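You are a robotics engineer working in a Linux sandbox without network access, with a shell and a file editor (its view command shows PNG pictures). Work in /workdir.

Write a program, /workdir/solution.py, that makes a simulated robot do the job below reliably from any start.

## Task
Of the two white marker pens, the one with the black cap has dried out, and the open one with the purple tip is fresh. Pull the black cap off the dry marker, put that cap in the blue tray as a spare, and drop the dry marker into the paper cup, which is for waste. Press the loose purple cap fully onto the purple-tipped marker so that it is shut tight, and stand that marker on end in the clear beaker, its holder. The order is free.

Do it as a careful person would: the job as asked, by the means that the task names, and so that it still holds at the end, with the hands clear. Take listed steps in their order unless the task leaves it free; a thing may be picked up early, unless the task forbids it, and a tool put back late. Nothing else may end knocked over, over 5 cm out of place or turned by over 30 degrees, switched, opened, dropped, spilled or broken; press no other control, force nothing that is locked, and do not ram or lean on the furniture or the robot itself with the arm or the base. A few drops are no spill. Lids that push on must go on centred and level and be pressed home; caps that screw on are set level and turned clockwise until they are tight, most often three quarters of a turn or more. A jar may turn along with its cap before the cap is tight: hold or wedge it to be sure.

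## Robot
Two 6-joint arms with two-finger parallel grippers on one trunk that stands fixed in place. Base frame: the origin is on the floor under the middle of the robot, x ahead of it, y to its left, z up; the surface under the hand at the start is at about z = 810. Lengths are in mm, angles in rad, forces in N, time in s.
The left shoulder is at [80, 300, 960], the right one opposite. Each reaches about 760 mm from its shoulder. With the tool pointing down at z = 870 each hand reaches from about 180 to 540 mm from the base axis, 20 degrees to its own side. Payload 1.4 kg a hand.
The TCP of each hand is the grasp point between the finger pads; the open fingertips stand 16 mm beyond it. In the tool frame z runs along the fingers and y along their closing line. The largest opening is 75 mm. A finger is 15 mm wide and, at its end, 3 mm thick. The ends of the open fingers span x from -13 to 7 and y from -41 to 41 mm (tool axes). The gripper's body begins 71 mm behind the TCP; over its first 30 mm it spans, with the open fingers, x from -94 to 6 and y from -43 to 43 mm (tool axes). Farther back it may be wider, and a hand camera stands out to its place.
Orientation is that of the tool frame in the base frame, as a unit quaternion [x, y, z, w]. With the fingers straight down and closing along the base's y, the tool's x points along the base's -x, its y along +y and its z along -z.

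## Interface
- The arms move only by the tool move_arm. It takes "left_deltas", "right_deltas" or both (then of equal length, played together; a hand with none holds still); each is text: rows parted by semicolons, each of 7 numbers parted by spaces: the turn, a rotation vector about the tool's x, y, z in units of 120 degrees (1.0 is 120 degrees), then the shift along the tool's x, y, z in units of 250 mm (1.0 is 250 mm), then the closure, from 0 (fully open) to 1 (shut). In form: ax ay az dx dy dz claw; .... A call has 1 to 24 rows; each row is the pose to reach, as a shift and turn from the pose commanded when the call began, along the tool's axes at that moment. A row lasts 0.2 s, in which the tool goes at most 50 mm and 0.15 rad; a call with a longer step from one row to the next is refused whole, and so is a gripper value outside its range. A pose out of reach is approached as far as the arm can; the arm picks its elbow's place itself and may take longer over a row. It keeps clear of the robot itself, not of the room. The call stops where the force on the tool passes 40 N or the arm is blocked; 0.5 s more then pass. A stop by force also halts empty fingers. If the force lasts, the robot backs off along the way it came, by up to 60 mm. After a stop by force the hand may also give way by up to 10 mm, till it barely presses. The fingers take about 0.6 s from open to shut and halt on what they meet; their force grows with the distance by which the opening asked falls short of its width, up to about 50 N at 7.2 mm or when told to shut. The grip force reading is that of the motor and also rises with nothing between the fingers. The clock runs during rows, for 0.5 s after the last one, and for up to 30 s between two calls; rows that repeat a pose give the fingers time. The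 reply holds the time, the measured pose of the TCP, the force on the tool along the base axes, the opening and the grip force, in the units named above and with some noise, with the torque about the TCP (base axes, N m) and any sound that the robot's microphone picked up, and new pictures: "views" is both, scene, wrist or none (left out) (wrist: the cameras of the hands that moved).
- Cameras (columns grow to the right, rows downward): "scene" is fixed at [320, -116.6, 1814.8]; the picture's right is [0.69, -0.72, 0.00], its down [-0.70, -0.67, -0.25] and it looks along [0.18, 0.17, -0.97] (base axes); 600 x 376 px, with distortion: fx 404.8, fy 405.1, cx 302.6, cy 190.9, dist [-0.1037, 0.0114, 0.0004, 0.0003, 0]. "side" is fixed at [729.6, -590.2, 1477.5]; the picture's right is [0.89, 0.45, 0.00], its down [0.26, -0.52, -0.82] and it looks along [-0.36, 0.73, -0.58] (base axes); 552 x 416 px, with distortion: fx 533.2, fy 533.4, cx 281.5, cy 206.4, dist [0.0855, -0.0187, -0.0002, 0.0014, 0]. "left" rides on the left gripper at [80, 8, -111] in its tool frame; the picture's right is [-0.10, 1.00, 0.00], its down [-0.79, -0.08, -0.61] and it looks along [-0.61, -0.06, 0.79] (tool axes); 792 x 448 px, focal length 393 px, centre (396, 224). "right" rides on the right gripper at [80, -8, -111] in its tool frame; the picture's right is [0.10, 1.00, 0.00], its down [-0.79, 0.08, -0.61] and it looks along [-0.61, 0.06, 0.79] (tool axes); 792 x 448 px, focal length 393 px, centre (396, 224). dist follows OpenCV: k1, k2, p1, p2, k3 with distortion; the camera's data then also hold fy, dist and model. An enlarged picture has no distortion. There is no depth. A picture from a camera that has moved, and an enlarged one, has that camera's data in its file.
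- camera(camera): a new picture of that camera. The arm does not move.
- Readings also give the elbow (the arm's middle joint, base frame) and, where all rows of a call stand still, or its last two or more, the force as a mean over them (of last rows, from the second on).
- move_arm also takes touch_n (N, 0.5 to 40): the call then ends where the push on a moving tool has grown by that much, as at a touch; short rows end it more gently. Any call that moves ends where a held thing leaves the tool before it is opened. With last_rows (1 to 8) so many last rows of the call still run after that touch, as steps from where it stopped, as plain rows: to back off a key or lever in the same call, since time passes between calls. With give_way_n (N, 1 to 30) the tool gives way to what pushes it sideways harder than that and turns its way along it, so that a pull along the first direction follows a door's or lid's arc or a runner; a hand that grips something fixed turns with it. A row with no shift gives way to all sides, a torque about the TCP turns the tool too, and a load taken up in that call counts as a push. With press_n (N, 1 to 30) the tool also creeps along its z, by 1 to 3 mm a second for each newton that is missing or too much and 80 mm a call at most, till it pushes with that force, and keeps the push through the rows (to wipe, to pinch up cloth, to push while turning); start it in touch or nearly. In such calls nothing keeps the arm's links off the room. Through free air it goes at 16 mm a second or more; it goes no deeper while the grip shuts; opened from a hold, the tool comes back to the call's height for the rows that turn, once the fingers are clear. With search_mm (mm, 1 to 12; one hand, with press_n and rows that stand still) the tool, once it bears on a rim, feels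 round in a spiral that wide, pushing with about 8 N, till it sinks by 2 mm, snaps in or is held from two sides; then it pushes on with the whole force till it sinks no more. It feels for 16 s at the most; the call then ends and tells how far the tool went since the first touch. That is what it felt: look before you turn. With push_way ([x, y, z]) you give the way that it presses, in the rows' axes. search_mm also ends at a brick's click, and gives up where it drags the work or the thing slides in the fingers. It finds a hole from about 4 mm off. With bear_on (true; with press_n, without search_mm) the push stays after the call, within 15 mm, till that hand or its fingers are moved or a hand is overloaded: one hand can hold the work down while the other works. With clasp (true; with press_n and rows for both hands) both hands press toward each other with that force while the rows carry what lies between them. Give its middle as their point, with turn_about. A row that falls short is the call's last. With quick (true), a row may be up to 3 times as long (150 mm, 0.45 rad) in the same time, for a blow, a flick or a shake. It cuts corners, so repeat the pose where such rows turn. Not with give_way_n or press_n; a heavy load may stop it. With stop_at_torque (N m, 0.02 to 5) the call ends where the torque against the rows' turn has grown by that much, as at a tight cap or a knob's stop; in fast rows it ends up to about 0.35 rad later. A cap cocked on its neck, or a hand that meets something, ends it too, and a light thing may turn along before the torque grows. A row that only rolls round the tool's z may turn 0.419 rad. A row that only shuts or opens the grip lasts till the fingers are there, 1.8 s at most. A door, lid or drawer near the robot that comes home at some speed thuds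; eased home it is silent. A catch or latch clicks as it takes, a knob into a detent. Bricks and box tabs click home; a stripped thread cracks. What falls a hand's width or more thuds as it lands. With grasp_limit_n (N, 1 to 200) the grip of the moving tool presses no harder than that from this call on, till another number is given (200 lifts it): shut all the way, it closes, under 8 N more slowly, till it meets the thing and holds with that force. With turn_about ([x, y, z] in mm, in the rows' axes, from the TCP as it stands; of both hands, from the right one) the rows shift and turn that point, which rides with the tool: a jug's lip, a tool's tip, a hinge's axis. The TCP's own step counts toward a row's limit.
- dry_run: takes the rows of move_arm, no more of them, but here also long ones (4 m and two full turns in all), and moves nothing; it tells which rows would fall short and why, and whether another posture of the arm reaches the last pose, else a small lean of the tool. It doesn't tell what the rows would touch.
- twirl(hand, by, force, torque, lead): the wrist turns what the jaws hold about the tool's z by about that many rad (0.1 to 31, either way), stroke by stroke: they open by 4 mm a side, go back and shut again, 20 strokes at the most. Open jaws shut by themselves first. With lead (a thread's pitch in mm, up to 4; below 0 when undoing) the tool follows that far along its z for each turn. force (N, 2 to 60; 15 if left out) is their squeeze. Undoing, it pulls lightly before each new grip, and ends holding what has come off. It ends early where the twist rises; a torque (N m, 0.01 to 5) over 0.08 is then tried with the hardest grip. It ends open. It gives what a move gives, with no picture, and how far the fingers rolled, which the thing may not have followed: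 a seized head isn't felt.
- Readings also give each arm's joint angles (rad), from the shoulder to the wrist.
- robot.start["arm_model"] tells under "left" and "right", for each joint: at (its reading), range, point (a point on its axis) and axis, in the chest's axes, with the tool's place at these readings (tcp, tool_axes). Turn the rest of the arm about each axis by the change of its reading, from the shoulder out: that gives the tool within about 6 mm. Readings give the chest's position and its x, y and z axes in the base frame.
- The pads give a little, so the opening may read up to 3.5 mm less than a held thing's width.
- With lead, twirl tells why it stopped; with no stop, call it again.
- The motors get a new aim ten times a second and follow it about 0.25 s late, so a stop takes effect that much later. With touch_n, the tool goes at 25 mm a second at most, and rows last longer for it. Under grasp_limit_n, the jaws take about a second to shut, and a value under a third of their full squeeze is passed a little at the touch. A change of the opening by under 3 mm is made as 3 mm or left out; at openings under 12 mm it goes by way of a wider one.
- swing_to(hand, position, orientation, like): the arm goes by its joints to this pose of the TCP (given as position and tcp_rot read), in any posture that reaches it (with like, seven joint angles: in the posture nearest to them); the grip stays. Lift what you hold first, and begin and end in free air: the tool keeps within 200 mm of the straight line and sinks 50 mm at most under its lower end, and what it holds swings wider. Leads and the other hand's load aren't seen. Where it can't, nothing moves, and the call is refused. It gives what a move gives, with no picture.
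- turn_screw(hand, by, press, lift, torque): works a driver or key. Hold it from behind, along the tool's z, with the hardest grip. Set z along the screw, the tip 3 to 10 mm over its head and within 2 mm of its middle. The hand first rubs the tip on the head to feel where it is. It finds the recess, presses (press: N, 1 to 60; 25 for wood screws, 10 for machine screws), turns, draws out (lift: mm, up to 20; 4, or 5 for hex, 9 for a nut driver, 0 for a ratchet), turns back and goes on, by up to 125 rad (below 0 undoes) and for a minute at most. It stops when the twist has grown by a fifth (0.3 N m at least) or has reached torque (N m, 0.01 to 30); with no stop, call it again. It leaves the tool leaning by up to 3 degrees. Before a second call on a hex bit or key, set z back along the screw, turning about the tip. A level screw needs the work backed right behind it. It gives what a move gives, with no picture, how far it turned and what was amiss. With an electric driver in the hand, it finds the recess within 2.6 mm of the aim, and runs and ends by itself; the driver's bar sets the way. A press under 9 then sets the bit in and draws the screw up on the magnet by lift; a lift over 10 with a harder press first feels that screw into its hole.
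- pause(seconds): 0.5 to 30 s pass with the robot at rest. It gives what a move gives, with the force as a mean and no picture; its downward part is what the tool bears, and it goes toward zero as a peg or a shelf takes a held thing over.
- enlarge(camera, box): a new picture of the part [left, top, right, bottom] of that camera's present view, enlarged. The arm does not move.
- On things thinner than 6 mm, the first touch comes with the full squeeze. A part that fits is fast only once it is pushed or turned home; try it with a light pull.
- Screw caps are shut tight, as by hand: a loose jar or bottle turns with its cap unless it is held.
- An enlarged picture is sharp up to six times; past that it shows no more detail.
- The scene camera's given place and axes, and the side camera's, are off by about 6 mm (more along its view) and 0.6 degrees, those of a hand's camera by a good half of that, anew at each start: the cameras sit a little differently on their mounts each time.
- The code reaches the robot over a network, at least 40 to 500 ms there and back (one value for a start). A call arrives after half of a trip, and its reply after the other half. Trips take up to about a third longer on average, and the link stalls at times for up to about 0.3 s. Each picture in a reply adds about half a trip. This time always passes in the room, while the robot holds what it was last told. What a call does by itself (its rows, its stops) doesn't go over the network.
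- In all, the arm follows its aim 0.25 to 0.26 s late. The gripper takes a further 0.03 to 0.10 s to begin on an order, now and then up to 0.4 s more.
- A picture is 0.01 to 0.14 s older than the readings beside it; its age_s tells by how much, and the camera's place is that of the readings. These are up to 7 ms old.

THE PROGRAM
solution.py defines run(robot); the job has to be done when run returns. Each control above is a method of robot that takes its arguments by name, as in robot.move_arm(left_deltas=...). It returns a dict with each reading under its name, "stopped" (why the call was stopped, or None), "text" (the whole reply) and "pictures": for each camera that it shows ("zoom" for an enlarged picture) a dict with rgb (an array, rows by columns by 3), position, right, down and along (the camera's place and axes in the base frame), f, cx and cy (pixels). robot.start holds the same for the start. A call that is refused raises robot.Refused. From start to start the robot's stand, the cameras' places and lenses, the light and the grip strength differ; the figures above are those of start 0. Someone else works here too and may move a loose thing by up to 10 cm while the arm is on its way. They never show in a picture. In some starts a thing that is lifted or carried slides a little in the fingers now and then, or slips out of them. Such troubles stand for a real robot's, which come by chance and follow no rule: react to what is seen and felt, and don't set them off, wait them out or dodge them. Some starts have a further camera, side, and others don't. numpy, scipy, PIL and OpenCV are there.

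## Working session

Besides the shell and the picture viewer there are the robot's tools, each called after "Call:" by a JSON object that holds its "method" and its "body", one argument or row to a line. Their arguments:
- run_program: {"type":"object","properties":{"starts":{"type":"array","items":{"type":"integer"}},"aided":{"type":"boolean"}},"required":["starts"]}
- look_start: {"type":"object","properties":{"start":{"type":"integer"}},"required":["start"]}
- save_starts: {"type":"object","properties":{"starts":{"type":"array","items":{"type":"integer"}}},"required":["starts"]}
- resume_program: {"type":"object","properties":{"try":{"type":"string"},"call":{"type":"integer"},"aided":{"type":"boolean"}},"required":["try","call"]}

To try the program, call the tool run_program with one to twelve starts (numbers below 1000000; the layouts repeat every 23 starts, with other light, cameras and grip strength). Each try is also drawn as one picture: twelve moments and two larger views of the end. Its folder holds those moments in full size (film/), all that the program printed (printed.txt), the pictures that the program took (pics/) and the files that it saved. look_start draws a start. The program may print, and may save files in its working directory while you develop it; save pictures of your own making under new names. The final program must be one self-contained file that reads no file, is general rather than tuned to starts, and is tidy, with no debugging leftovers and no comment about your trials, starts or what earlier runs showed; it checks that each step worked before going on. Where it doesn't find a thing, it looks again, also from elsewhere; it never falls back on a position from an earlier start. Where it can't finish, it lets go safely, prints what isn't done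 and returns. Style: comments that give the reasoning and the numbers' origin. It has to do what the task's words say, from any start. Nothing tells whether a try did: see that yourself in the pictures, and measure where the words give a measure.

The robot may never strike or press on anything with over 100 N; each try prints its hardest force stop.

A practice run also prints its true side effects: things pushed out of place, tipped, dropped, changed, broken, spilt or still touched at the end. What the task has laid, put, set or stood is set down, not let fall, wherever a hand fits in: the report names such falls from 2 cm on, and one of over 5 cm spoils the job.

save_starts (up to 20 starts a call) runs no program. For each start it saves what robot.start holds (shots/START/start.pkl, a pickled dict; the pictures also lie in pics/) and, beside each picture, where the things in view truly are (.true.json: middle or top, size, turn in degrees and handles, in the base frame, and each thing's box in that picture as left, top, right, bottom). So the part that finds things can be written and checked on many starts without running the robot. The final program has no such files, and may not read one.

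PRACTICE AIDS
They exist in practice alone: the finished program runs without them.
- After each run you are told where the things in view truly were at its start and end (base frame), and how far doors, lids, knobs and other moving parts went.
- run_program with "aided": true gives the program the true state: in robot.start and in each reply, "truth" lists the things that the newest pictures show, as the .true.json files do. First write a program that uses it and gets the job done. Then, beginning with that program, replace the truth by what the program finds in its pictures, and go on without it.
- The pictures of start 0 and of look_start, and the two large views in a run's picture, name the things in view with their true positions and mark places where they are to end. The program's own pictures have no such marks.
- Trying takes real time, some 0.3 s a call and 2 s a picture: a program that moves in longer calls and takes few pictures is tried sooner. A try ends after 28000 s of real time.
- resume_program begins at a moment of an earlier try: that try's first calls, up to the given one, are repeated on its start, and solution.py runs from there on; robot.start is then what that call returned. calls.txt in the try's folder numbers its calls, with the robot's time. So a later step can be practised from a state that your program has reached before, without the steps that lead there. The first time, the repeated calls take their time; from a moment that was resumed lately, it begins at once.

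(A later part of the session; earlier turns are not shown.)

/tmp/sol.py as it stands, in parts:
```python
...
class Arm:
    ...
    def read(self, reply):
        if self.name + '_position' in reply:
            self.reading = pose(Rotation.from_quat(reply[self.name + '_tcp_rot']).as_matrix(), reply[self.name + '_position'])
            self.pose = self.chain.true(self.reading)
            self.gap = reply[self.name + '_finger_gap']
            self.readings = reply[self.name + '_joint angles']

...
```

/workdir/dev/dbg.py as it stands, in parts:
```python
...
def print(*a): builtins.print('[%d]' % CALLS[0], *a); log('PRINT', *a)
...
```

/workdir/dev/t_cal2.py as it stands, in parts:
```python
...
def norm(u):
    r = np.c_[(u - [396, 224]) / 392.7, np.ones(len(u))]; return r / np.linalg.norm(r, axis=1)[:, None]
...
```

View /workdir/v/m.png

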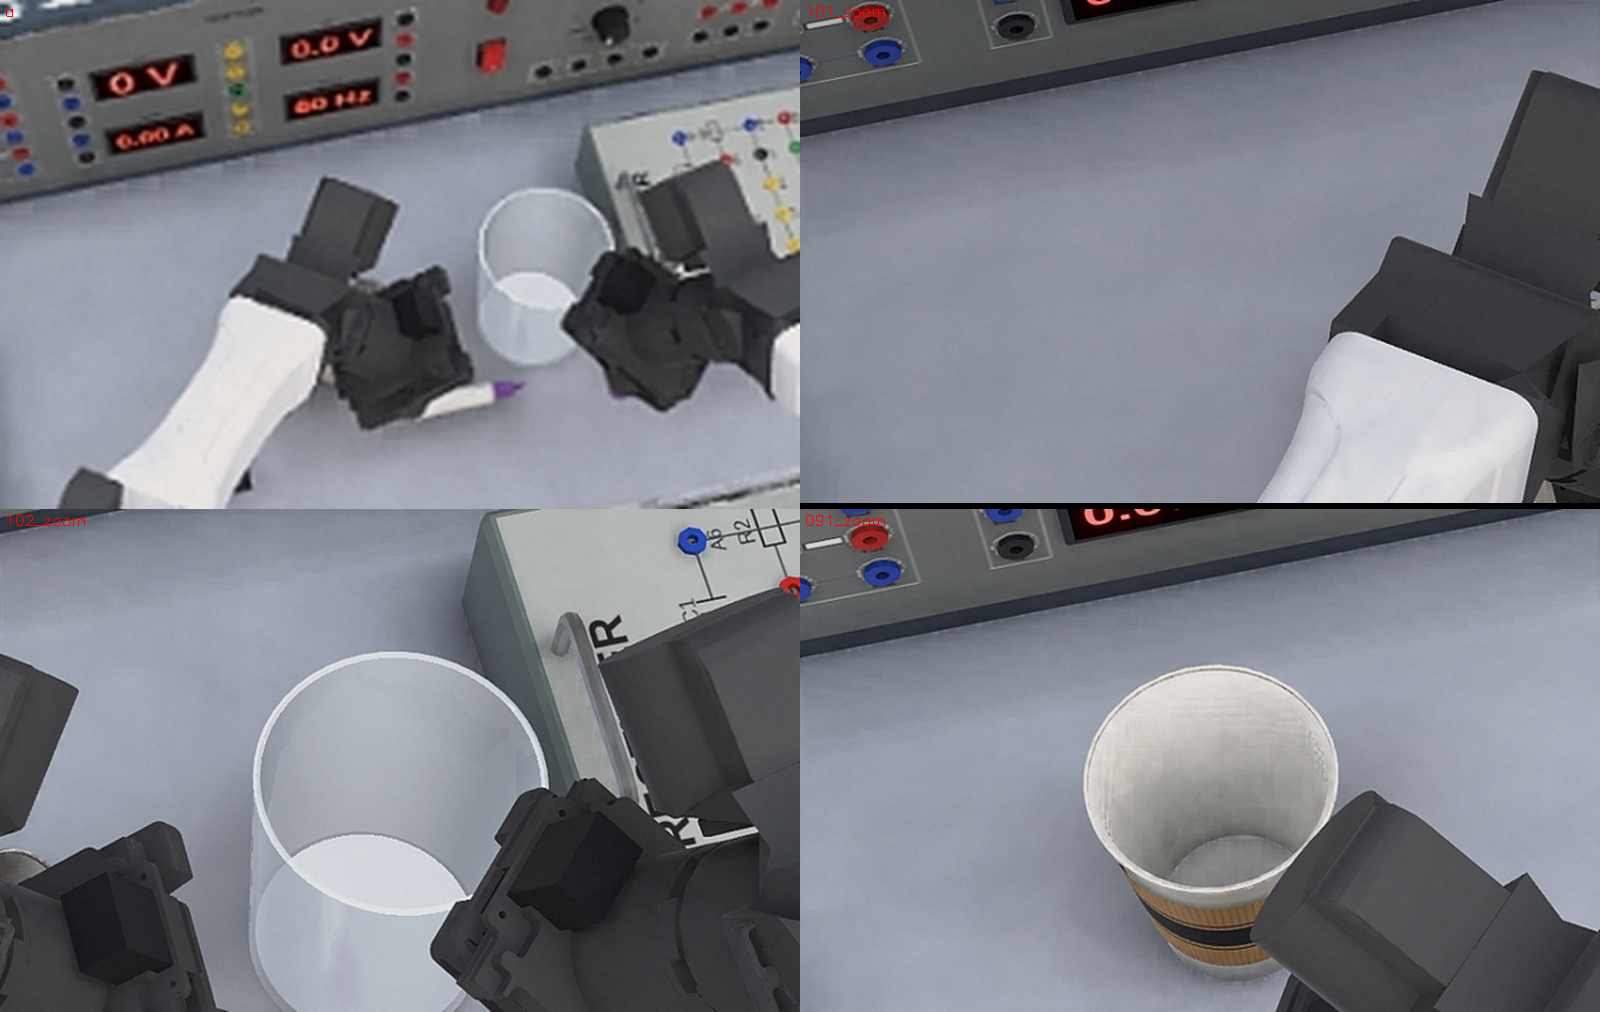

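```bash
cd /workdir && cat > dev/moves.py <<'E'
import re,glob,sys,numpy as np
for f in sorted(glob.glob('runs/0[234]*/trace.txt')):
    L=open(f).read().split('\n')
    last={}
    cal=max([i for i,l in enumerate(L) if 'solve n=' in l] or [0])
    for i,l in enumerate(L):
        m=re.search(r'rim (\d+)\.0 \[\s*(\S+)\s+(\S+)\s+(\S+)\s*\] clarity (\S+)',l)
        if m and float(m.group(5))>0.4:
            k=m.group(1); p=np.array([float(m.group(2)),float(m.group(3))])
            if k in last and np.linalg.norm(p-last[k][0])>27:
                print(f.split('/')[1],'cal' if i<cal+8 else 'job','cup' if k=='44' else 'beaker',last[k][0],p,'calls',L[last[k][1]].split()[0],l.split()[0])
                if i>cal+8:
                  for x in L[last[k][1]:i]:
                    if re.search(r'travel|pick |deliver|grip ',x): print('      ',re.sub(r'\s+',' ',x)[:110])
            last[k]=(p,i)
E
python dev/moves.py | cut -c1-150 | head -150
```

```text
021_start5 cal beaker [558. 109.] [ 508. -169.] calls [7 [8
023_start12 cal beaker [609. 101.] [ 561. -187.] calls [8 [9
023_start35 cal cup [ 528. -158.] [604.  91.] calls [6 [7
023_start4 job cup [571.  59.] [552. 112.] calls [77 [87
       [79 253s] pick purple marker [ 450.3 -171.2 819. ] [-0. -1. -0.] grasp(left turn 180 lean 38 s -68 o 42)
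       [80 263s] travel right T[ 392.7 -250. 960. ] z[ 0.2 0.46 -0.87] x[-0.34 -0.8 -0.5 ] -> None off 3.2
       [84 289s] travel left T[450.5 -93.3 877.9] z[-0. -0.62 -0.79] x[ 0. 0.79 -0.62] -> None off 0.7
024_start0 job beaker [ 560. -172.] [ 653. -151.] calls [49 [60
       [53 204s] pick purple cap [459.9 70.8 810. ] [ 0. -0. 1.] grasp(right turn 240 lean 30 s 22 o 42)
       [56 216s] travel right T[455.9 63.8 895.3] z[ 0.25 0.43 -0.87] x[-0.43 -0.75 -0.5 ] -> None off 2.2
024_start1 cal beaker [ 512.19 -224.99] [574.  65.] calls [43 [48
024_start1 cal beaker [574.  65.] [ 511. -221.] calls [48 [49
024_start1 job beaker [ 511. -221.] [ 575. -220.] calls [49 [60
       [53 204s] pick purple cap [409.5 19.8 810. ] [0. 0. 1.] grasp(right turn 240 lean 30 s 22 o 42)
       [56 218s] travel right T[405.5 12.9 895.4] z[ 0.25 0.43 -0.87] x[-0.43 -0.75 -0.5 ] -> None off 1.3
024_start3 cal beaker [617. 107.] [ 572. -177.] calls [8 [9
024_start3 cal beaker [ 561.31 -165.39] [607. 111.] calls [37 [52
024_start3 cal beaker [607. 111.] [ 561. -169.] calls [52 [53
025_start1 cal beaker [ 511.82 -222.44] [573.  64.] calls [43 [48
025_start1 cal beaker [573.  64.] [ 511. -220.] calls [48 [49
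025_start3 cal beaker [617. 107.] [ 572. -177.] calls [8 [9
025_start3 cal beaker [ 561.8  -165.19] [607. 112.] calls [36 [51
025_start3 cal beaker [607. 112.] [ 561. -169.] calls [51 [52
025_start5 cal beaker [558. 109.] [ 508. -169.] calls [8 [9
025_start5 cal beaker [ 511.52 -170.4 ] [558. 108.] calls [42 [49
025_start5 cal beaker [558. 108.] [ 509. -171.] calls [49 [50
025_start5 job beaker [ 509. -171.] [557. 110.] calls [50 [61
       [54 185s] pick purple cap [408.1 71.2 810. ] [-0. -0. 1.] grasp(right turn 240 lean 30 s 22 o 42)
       [57 197s] travel right T[404.1 64.3 895.4] z[ 0.25 0.43 -0.87] x[-0.43 -0.75 -0.5 ] -> None off 1.1
025_start5 job beaker [557. 110.] [ 531. -111.] calls [61 [62
030_start3 cal beaker [618. 107.] [ 572. -177.] calls [8 [9
030_start3 cal beaker [ 562.24 -165.48] [607. 111.] calls [37 [52
030_start3 cal beaker [607. 111.] [ 561. -169.] calls [52 [53
031_start22 cal beaker [510. 107.] [ 457. -165.] calls [8 [9
031_start22 cal beaker [ 459.   -169.58] [509. 102.] calls [46 [55
031_start22 cal beaker [509. 102.] [ 459. -170.] calls [55 [56
036_start40 cal beaker [509. 123.] [ 457. -165.] calls [8 [9
036_start40 cal beaker [ 458.65 -176.03] [514. 118.] calls [20 [54
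036_start40 cal beaker [514. 118.] [ 461. -171.] calls [54 [55
037_start120 job cup [567. 111.] [607. 168.] calls [72 [82
       [74 251s] pick purple marker [ 446.2 -119.5 819. ] [ 0. -1. 0.] grasp(left turn 180 lean 38 s -68 o 42)
       [75 259s] travel right T[ 387.6 -200. 960. ] z[ 0.35 0.36 -0.87] x[-0.6 -0.63 -0.5 ] -> None off 2.5
       [79 280s] travel left T[446.1 -41.6 877.9] z[ 0. -0.62 -0.79] x[-0. 0.79 -0.62] -> None off 2.5
037_start123 job cup [570. 109.] [604. 204.] calls [68 [75
       [69 285s] pick purple marker [ 448.4 -120.8 819. ] [-0.01 -1. -0. ] grasp(left turn 180 lean 38 s -68 o 42)
       [70 294s] travel right T[ 391.2 -200. 960. ] z[ 0.34 0.36 -0.87] x[-0.59 -0.63 -0.5 ] -> None off 2.4
       [72 313s] travel left T[448.9 -42.9 877.9] z[-0. -0.62 -0.79] x[ 0. 0.79 -0.62] -> None off 1.6
037_start124 cal beaker [ 564. -165.] [624.  99.] calls [8 [9
037_start124 cal beaker [624.  99.] [241. -45.] calls [9 [10
037_start124 cal beaker [241. -45.] [ 562. -171.] calls [10 [52
037_start124 cal beaker [ 562. -171.] [621.  95.] calls [52 [53
037_start124 job beaker [621.  95.] [238. -51.] calls [53 [54
037_start126 cal beaker [563. 114.] [ 516. -166.] calls [8 [9
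037_start126 cal beaker [ 512.3  -165.66] [556. 108.] calls [37 [52
037_start126 cal beaker [556. 108.] [ 509. -169.] calls [52 [53
037_start126 job beaker [ 509. -169.] [555. 110.] calls [53 [63
       [57 242s] pick purple cap [410.2 70.8 810. ] [-0. -0. 1.] grasp(right turn 240 lean 30 s 22 o 42)
       [59 254s] travel right T[406.2 63.9 895.3] z[ 0.25 0.43 -0.87] x[-0.43 -0.75 -0.5 ] -> None off 2.4
037_start126 job beaker [555. 110.] [ 590. -140.] calls [63 [64
039_start117 job beaker [ 511. -170.] [ 485. -240.] calls [187 [242
       [191 550s] travel left T[458.4 87.6 988.4] z[ 0.13 -0.32 -0.94] x[-0.15 -0.94 0.3 ] -> None off 2.2
       [193 565s] travel right T[ 435.8 -51.1 1026.4] z[ 0.93 0.32 -0.2 ] x[-0.36 0.9 -0.24] -> None off 1.8
       [198 574s] grip right 0 -> None 17.0 [ 438.18 -5.25 1011.9 ]
       [210 608s] travel left T[471.4 350. 960. ] z[ 0.71 -0.29 -0.64] x[-0.59 0.25 -0.77] -> None off 0.6
       [214 638s] travel right T[ 471.4 -200. 960. ] z[ 0.13 -0.12 -0.98] x[-0.72 0.68 -0.17] -> None off 4.1
       [218 641s] deliver left [2: T[501.5 436.8 929.6] z[ 0. 0.21 -0.98] x[-0. -0.98 -0.21] .. T[501.5 436.8 834.6] 
       [220 663s] travel left T[501.5 436.8 929.6] z[ 0. 0.21 -0.98] x[-0. -0.98 -0.21] -> None off 1.4
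       [230 687s] grip left 32.00 -> None 31.7 [501.98 437.11 835.14]
       [232 702s] travel left T[178.7 513.8 975. ] z[ 0.09 0.15 -0.98] x[-0.49 -0.85 -0.17] -> None off 0.8
       [239 724s] travel right T[ 391.4 -350. 960. ] z[ 0.5 0.58 -0.64] x[-0.42 -0.48 -0.77] -> None off 0.3
040_start100 job cup [570. 112.] [623.  51.] calls [71 [95
       [73 267s] pick purple marker [ 448.8 -120.2 819. ] [-0. -1. 0.] grasp(left turn 180 lean 38 s -68 o 42)
       [74 276s] travel right T[ 390.5 -200. 960. ] z[ 0.34 0.36 -0.87] x[-0.59 -0.63 -0.5 ] -> None off 1.8
       [78 298s] travel left T[448.8 -42.3 877.9] z[-0. -0.62 -0.79] x[ 0. 0.79 -0.62] -> None off 2.5
       [81 303s] /pick !! something has been moved near the purple marker
       [84 323s] travel left T[178.6 512.9 975. ] z[ 0.09 0.15 -0.98] x[-0.49 -0.85 -0.17] -> None off 2.5
       [90 338s] travel right T[ 390.5 -150. 890. ] z[ 0.1 0.14 -0.98] x[-0.57 -0.8 -0.17] -> None off 2.8
040_start76 job cup [565.  63.] [615. 146.] calls [66 [73
       [68 247s] pick purple marker [ 448.5 -167.9 819. ] [ 0.01 -1. -0. ] grasp(left turn 180 lean 38 s -68 o 42)
       [69 257s] travel right T[ 389.1 -250. 960. ] z[ 0.2 0.46 -0.87] x[-0.34 -0.8 -0.5 ] -> None off 1.2
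       [71 274s] travel left T[447.8 -90. 877.9] z[ 0.01 -0.62 -0.79] x[-0.01 0.79 -0.62] -> None off 0.2
040_start93 job beaker [ 512. -219.] [ 549. -173.] calls [51 [62
       [55 212s] pick purple cap [409.5 21.2 810. ] [-0. 0. 1.] grasp(right turn 240 lean 30 s 22 o 42)
       [59 222s] travel right T[405.5 14.3 895.3] z[ 0.25 0.43 -0.87] x[-0.43 -0.75 -0.5 ] -> None off 1.6
```

```bash
cd /workdir && cat src/e_arm.py; sed -n 72,92p src/f_body.py
```

```text
# ---------------------------------------------------------------- the arms

class Chain:
    """Closed-form kinematics of one arm, with the link sizes of its arm_model.

    Joints: base yaw, shoulder, elbow and wrist pitch in one upright plane, wrist yaw, roll.
    """

    def __init__(self, model, chest):
        base, shoulder, _, elbow, pitch, yaw, roll = np.array(model['point']) + chest
        axes = np.array(model['tool_axes'])
        tool = frame(axes[2], axes[0])
        centre = roll + tool[:, 2] * ((yaw - roll) @ tool[:, 2])      # where yaw and roll axes cross
        self.foot = np.array([base[0], base[1], shoulder[2]])
        self.offset = np.linalg.norm(shoulder - self.foot)
        self.upper, self.fore = np.linalg.norm(elbow - shoulder), np.linalg.norm(pitch - elbow)
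        self.kink = angle_between(elbow - shoulder, pitch - elbow) - model['at'][3]
        self.link = np.linalg.norm(centre - pitch)
        self.tool = tool.T @ (np.array(model['tcp']) + chest - centre)
        limits = np.array(model['range'])[[0, 1, 3, 4, 5, 6]]
        limits[0] = -1.7, 1.7
        limits[2, 0] = 0.1 - self.kink            # stay on the bent side of the stretched elbow
        limits[4] -= np.pi / 2
        self.low, self.high = limits.T
        self.offsets = np.zeros(6)                # the true joint angles less those that the motors read
        self.shift = np.zeros(3)                  # the foot's true place less the given one

    def joints(self, T, stretch=1.06):
        """Joint angles for a pose, None if it is out of reach; the ranges are not checked."""
        x, z = T[:3, 0], T[:3, 2]
        w = T[:3, 3] - T[:3, :3] @ self.tool - self.foot
        base = math.atan2(w[1], w[0])
        c, s = math.cos(base), math.sin(base)
        pitch = math.atan2(z[0] * c + z[1] * s, z[2]) % (2 * math.pi)
        yaw = math.asin(max(-1.0, min(1.0, z[1] * c - z[0] * s)))
        r = math.hypot(w[0], w[1]) - self.offset - self.link * math.sin(pitch)
        h = w[2] - self.link * math.cos(pitch)
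        cosine = (r * r + h * h - self.upper ** 2 - self.fore ** 2) / (2 * self.upper * self.fore)
        if abs(cosine) >= stretch:                # a few mm beyond still count as stretched: the model is no more exact
            return None
        cosine = max(-1.0, min(1.0, cosine))
        bend = math.acos(cosine)
        shoulder = math.atan2(r, h) - math.atan2(self.fore * math.sin(bend), self.upper + self.fore * cosine)
        n = np.array([math.cos(pitch) * c, math.cos(pitch) * s, -math.sin(pitch)])
        roll = math.atan2(-T[:3, 1] @ n, x @ n)
        return np.array([base, shoulder, bend - self.kink, pitch - shoulder - bend + self.kink, yaw, roll])

    def margin(self, T):
        """How far the joint that is nearest to an end of its range is from it."""
        return self.slack(self.joints(T))

    def slack(self, q):
        return -1.0 if q is None else min((q - self.offsets - self.low).min(), (self.high - q + self.offsets).min())

    def turned(self, T, change):
        """Where the tool goes from T if the joints turn by change."""
        q = self.joints(T, np.inf)
        return self.tool_at(q + change) @ inverse(self.tool_at(q)) @ T

    def true(self, T):
        return self.turned(shifted(T, self.shift), self.offsets)

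    def as_read(self, T):
        return shifted(self.turned(T, -self.offsets), -self.shift)

    def tool_at(self, q):
        return self.links(q)[0]

    def links(self, q):
        """The tool's pose, and a point on each joint's axis with that axis."""
        out, side = heading(q[0]), heading(q[0] + math.pi / 2)

        def tilted(angle):
            return math.sin(angle) * out + math.cos(angle) * UP

        pitch = q[1] + q[2] + q[3]
        shoulder = self.foot + self.offset * out
        elbow = shoulder + self.upper * tilted(q[1])
        wrist = elbow + self.fore * tilted(q[1] + q[2] + self.kink)
        centre = wrist + self.link * tilted(pitch)
        n = tilted(pitch + math.pi / 2)
        z = math.cos(q[4]) * tilted(pitch) + math.sin(q[4]) * side
        m = math.cos(q[4]) * side - math.sin(q[4]) * tilted(pitch)
        c, s = math.cos(q[5]), math.sin(q[5])
        R = np.column_stack([c * n + s * m, c * m - s * n, z])
        return (pose(R, centre + R @ self.tool), np.array([self.foot, shoulder, elbow, wrist, centre, centre]),
                np.array([UP, side, side, side, -n, z]))

    def jacobian(self, q, point):
        _, origins, axes = self.links(q)
        return np.vstack([np.cross(axes, point - origins).T, axes.T])


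def finger_points(gap):
    """Points on both fingers (tool frame): wedges that widen from the tip, as pictures of the hand show."""
    points = []
    for z, left, thick in ((16, -6, 3), (8, -14, 4), (0, -22, 5), (-10, -31, 7), (-20, -41, 10),
                           (-30, -50, 15), (-40, -66, 21), (-50, -99, 28), (-62, -99, 28)):
        for x in np.linspace(left, 7, int((7 - left) / 12) + 2):
            for y in (gap / 2 + thick, gap / 2 + 1)[:1 + (thick > 6)]:
                points += [(x, y, z), (x, -y, z)]
    return np.array(points)


def housing_balls(camera_y):
    """Balls (x, y, z, radius; tool frame) that cover the gripper's body, the wrist and the camera."""
    balls = [(x, y, -78, 13) for x in np.linspace(-85, -3, 6) for y in np.linspace(-33, 33, 5)]
    balls += [(-82, 0, -96, 20), (-44, 0, -105, 33), (-44, 0, -135, 33), (-44, 0, -172, 45)]
    balls += [(x, camera_y, -121, 8) for x in range(-10, 75, 12)] + [(88, camera_y, -119, 18)]
    return np.array(balls, float)


# The pose as it is sent to the robot, and the share of each joint's friction (-1 to 1) that this makes up for.
Aim = namedtuple('Aim', 'pose drag')


class Arm:
    """One arm: its pose and the pose last commanded, both corrected for the joints' offsets, and what it holds."""

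    OPEN = 75.0
    # Joint stiffness in N mm/rad, from how the force reading grows with the lag behind the command.
    STIFFNESS = np.array([80.0, 80.0, 80.0, 10.0, 10.0, 10.0]) * 1000
    # The lead in rad that each joint needs before it moves: a little less than its lag in moves to and fro.
    FRICTION = np.array([2.8, 11.5, 7.0, 5.5, 6.0, 4.5]) / 1000

    def __init__(self, name, start):
        self.name = name
        self.side = 1.0 if name == 'left' else -1.0
        self.chain = Chain(start['arm_model'][name], np.array(start['chest position']))
        self.housing = housing_balls(8 * self.side)
        self.read(start)
        self.first = self.command = self.pose
        self.aim = Aim(self.reading, np.zeros(6))
        self.opening = self.OPEN                  # asked for; 0 is a full squeeze
        self.held = None                          # an Item in the tool frame
        self.camera = start['pictures'][name]
        self.mount = inverse(self.pose) @ camera_pose(self.camera)
        self.fingers = {}

    def read(self, reply):
        if self.name + '_position' in reply:
            self.reading = pose(Rotation.from_quat(reply[self.name + '_tcp_rot']).as_matrix(), reply[self.name + '_position'])
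            self.pose = self.chain.true(self.reading)
            self.gap = reply[self.name + '_finger_gap']
            self.readings = reply[self.name + '_joint angles']

    def adjust(self, offsets, shift, mount):
        chain, aim = self.chain, self.chain.as_read(self.command)
        chain.foot, chain.shift, chain.offsets, self.mount = chain.foot + shift - chain.shift, shift, offsets, mount
        self.pose, self.command = chain.true(self.reading), chain.true(aim)

    def angles(self, T):
        q = self.chain.joints(T)
        if q is None:
            raise Setback(f'the {self.name} arm is overstretched')
        return q

    def aims(self, poses):
        """What to send so that the tool follows the poses: each joint leads by its friction in the way that it turns."""
        aims = [self.aim]
        angles = [self.chain.joints(T, np.inf) for T in [self.command, *poses]]
        for T, change in zip(poses, np.diff(angles, axis=0)):
            drag = np.clip(aims[-1].drag + change / 0.002, -1, 1)
            aims.append(Aim(self.chain.as_read(self.chain.turned(T, drag * self.FRICTION)), drag))
        return aims[1:]

    def rows(self, aims):
        lines = []
        for aim in aims:
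            step = inverse(self.aim.pose) @ aim.pose
            row = np.r_[rotvec(step[:3, :3]) / deg(120), step[:3, 3] / 250, 1 - self.opening / self.OPEN]
            lines.append(' '.join(f'{v:.6f}' for v in row))
        return ';'.join(lines)

    def finger_points(self, gap=None):
        gap = round(self.gap if gap is None else gap)
        if gap not in self.fingers:
            self.fingers[gap] = finger_points(gap)
        return self.fingers[gap]

    def balls(self, T, gap=None):
        """Centres and radii of balls that cover the fingers (these come first), the hand and the arm."""
        fingers = self.finger_points(gap)
        centres = apply(T, np.vstack([fingers, self.housing[:, :3]]))
        radii = np.r_[np.zeros(len(fingers)), self.housing[:, 3]]
        q = self.chain.joints(T)
        if q is not None:
            shoulder, elbow, wrist = self.chain.links(q)[1][1:4]
            centres = np.vstack([centres, np.linspace(wrist, elbow, 6), np.linspace(elbow, shoulder, 6)[1:3]])
            radii = np.r_[radii, np.full(8, 45.0)]
        return centres, radii

    def carried(self, T=None):
        """The held thing in the base frame."""
        return self.held.placed(self.held.rod.moved(self.pose if T is None else T))

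    def believe(self, rod):
        """Take the held thing to lie at rod (base frame)."""
        self.held = self.held.placed(rod.moved(inverse(self.pose)))

    def eye(self, T=None):
        """The hand camera's data with the hand at T."""
        return mounted(self.camera, (self.pose if T is None else T) @ self.mount)

    def strained(self, q, point, force):
        """The joint aims under which the soft joints, staying at q, push with force at point."""
        return q + self.chain.jacobian(q, point)[:3].T @ force / self.STIFFNESS


        for first in range(0, len(next(iter(paths.values()))), 24):
            parts = {arm: path[first:first + 24] for arm, path in paths.items()}
            aims = {arm: arm.aims(part) for arm, part in parts.items()}
            reply = self.call('move_arm', **{arm.name + '_deltas': arm.rows(aims[arm]) for arm in parts})
            for arm, part in parts.items():
                arm.command, arm.aim = part[-1], aims[arm][-1]
            if reply['stopped'] or 'out of reach' in reply['text']:
                for arm in parts:
                    self.resync(arm)
                if reply['stopped'] or any(apart(arm.pose, part[-1])[0] > 20 for arm, part in parts.items()):
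                    self.check_grips()
                    raise Halted(f"a move ended early: {reply['stopped'] or 'out of reach'}")

    def glide(self, goals, step=25.0, rest=0):
        """Move the commands of one arm or both in straight lines, by step at most in each row."""
        sizes = [apart(arm.command, goal) for arm, goal in goals.items()]
        count = int(max(max(distance / step, 250 * angle / step) for distance, angle in sizes)) + 1
        self.play({arm: [between(arm.command, goal, min((k + 1) / count, 1)) for k in range(count + rest)]
                   for arm, goal in goals.items()})

    def shift(self, arm, shift, step=25.0):
```

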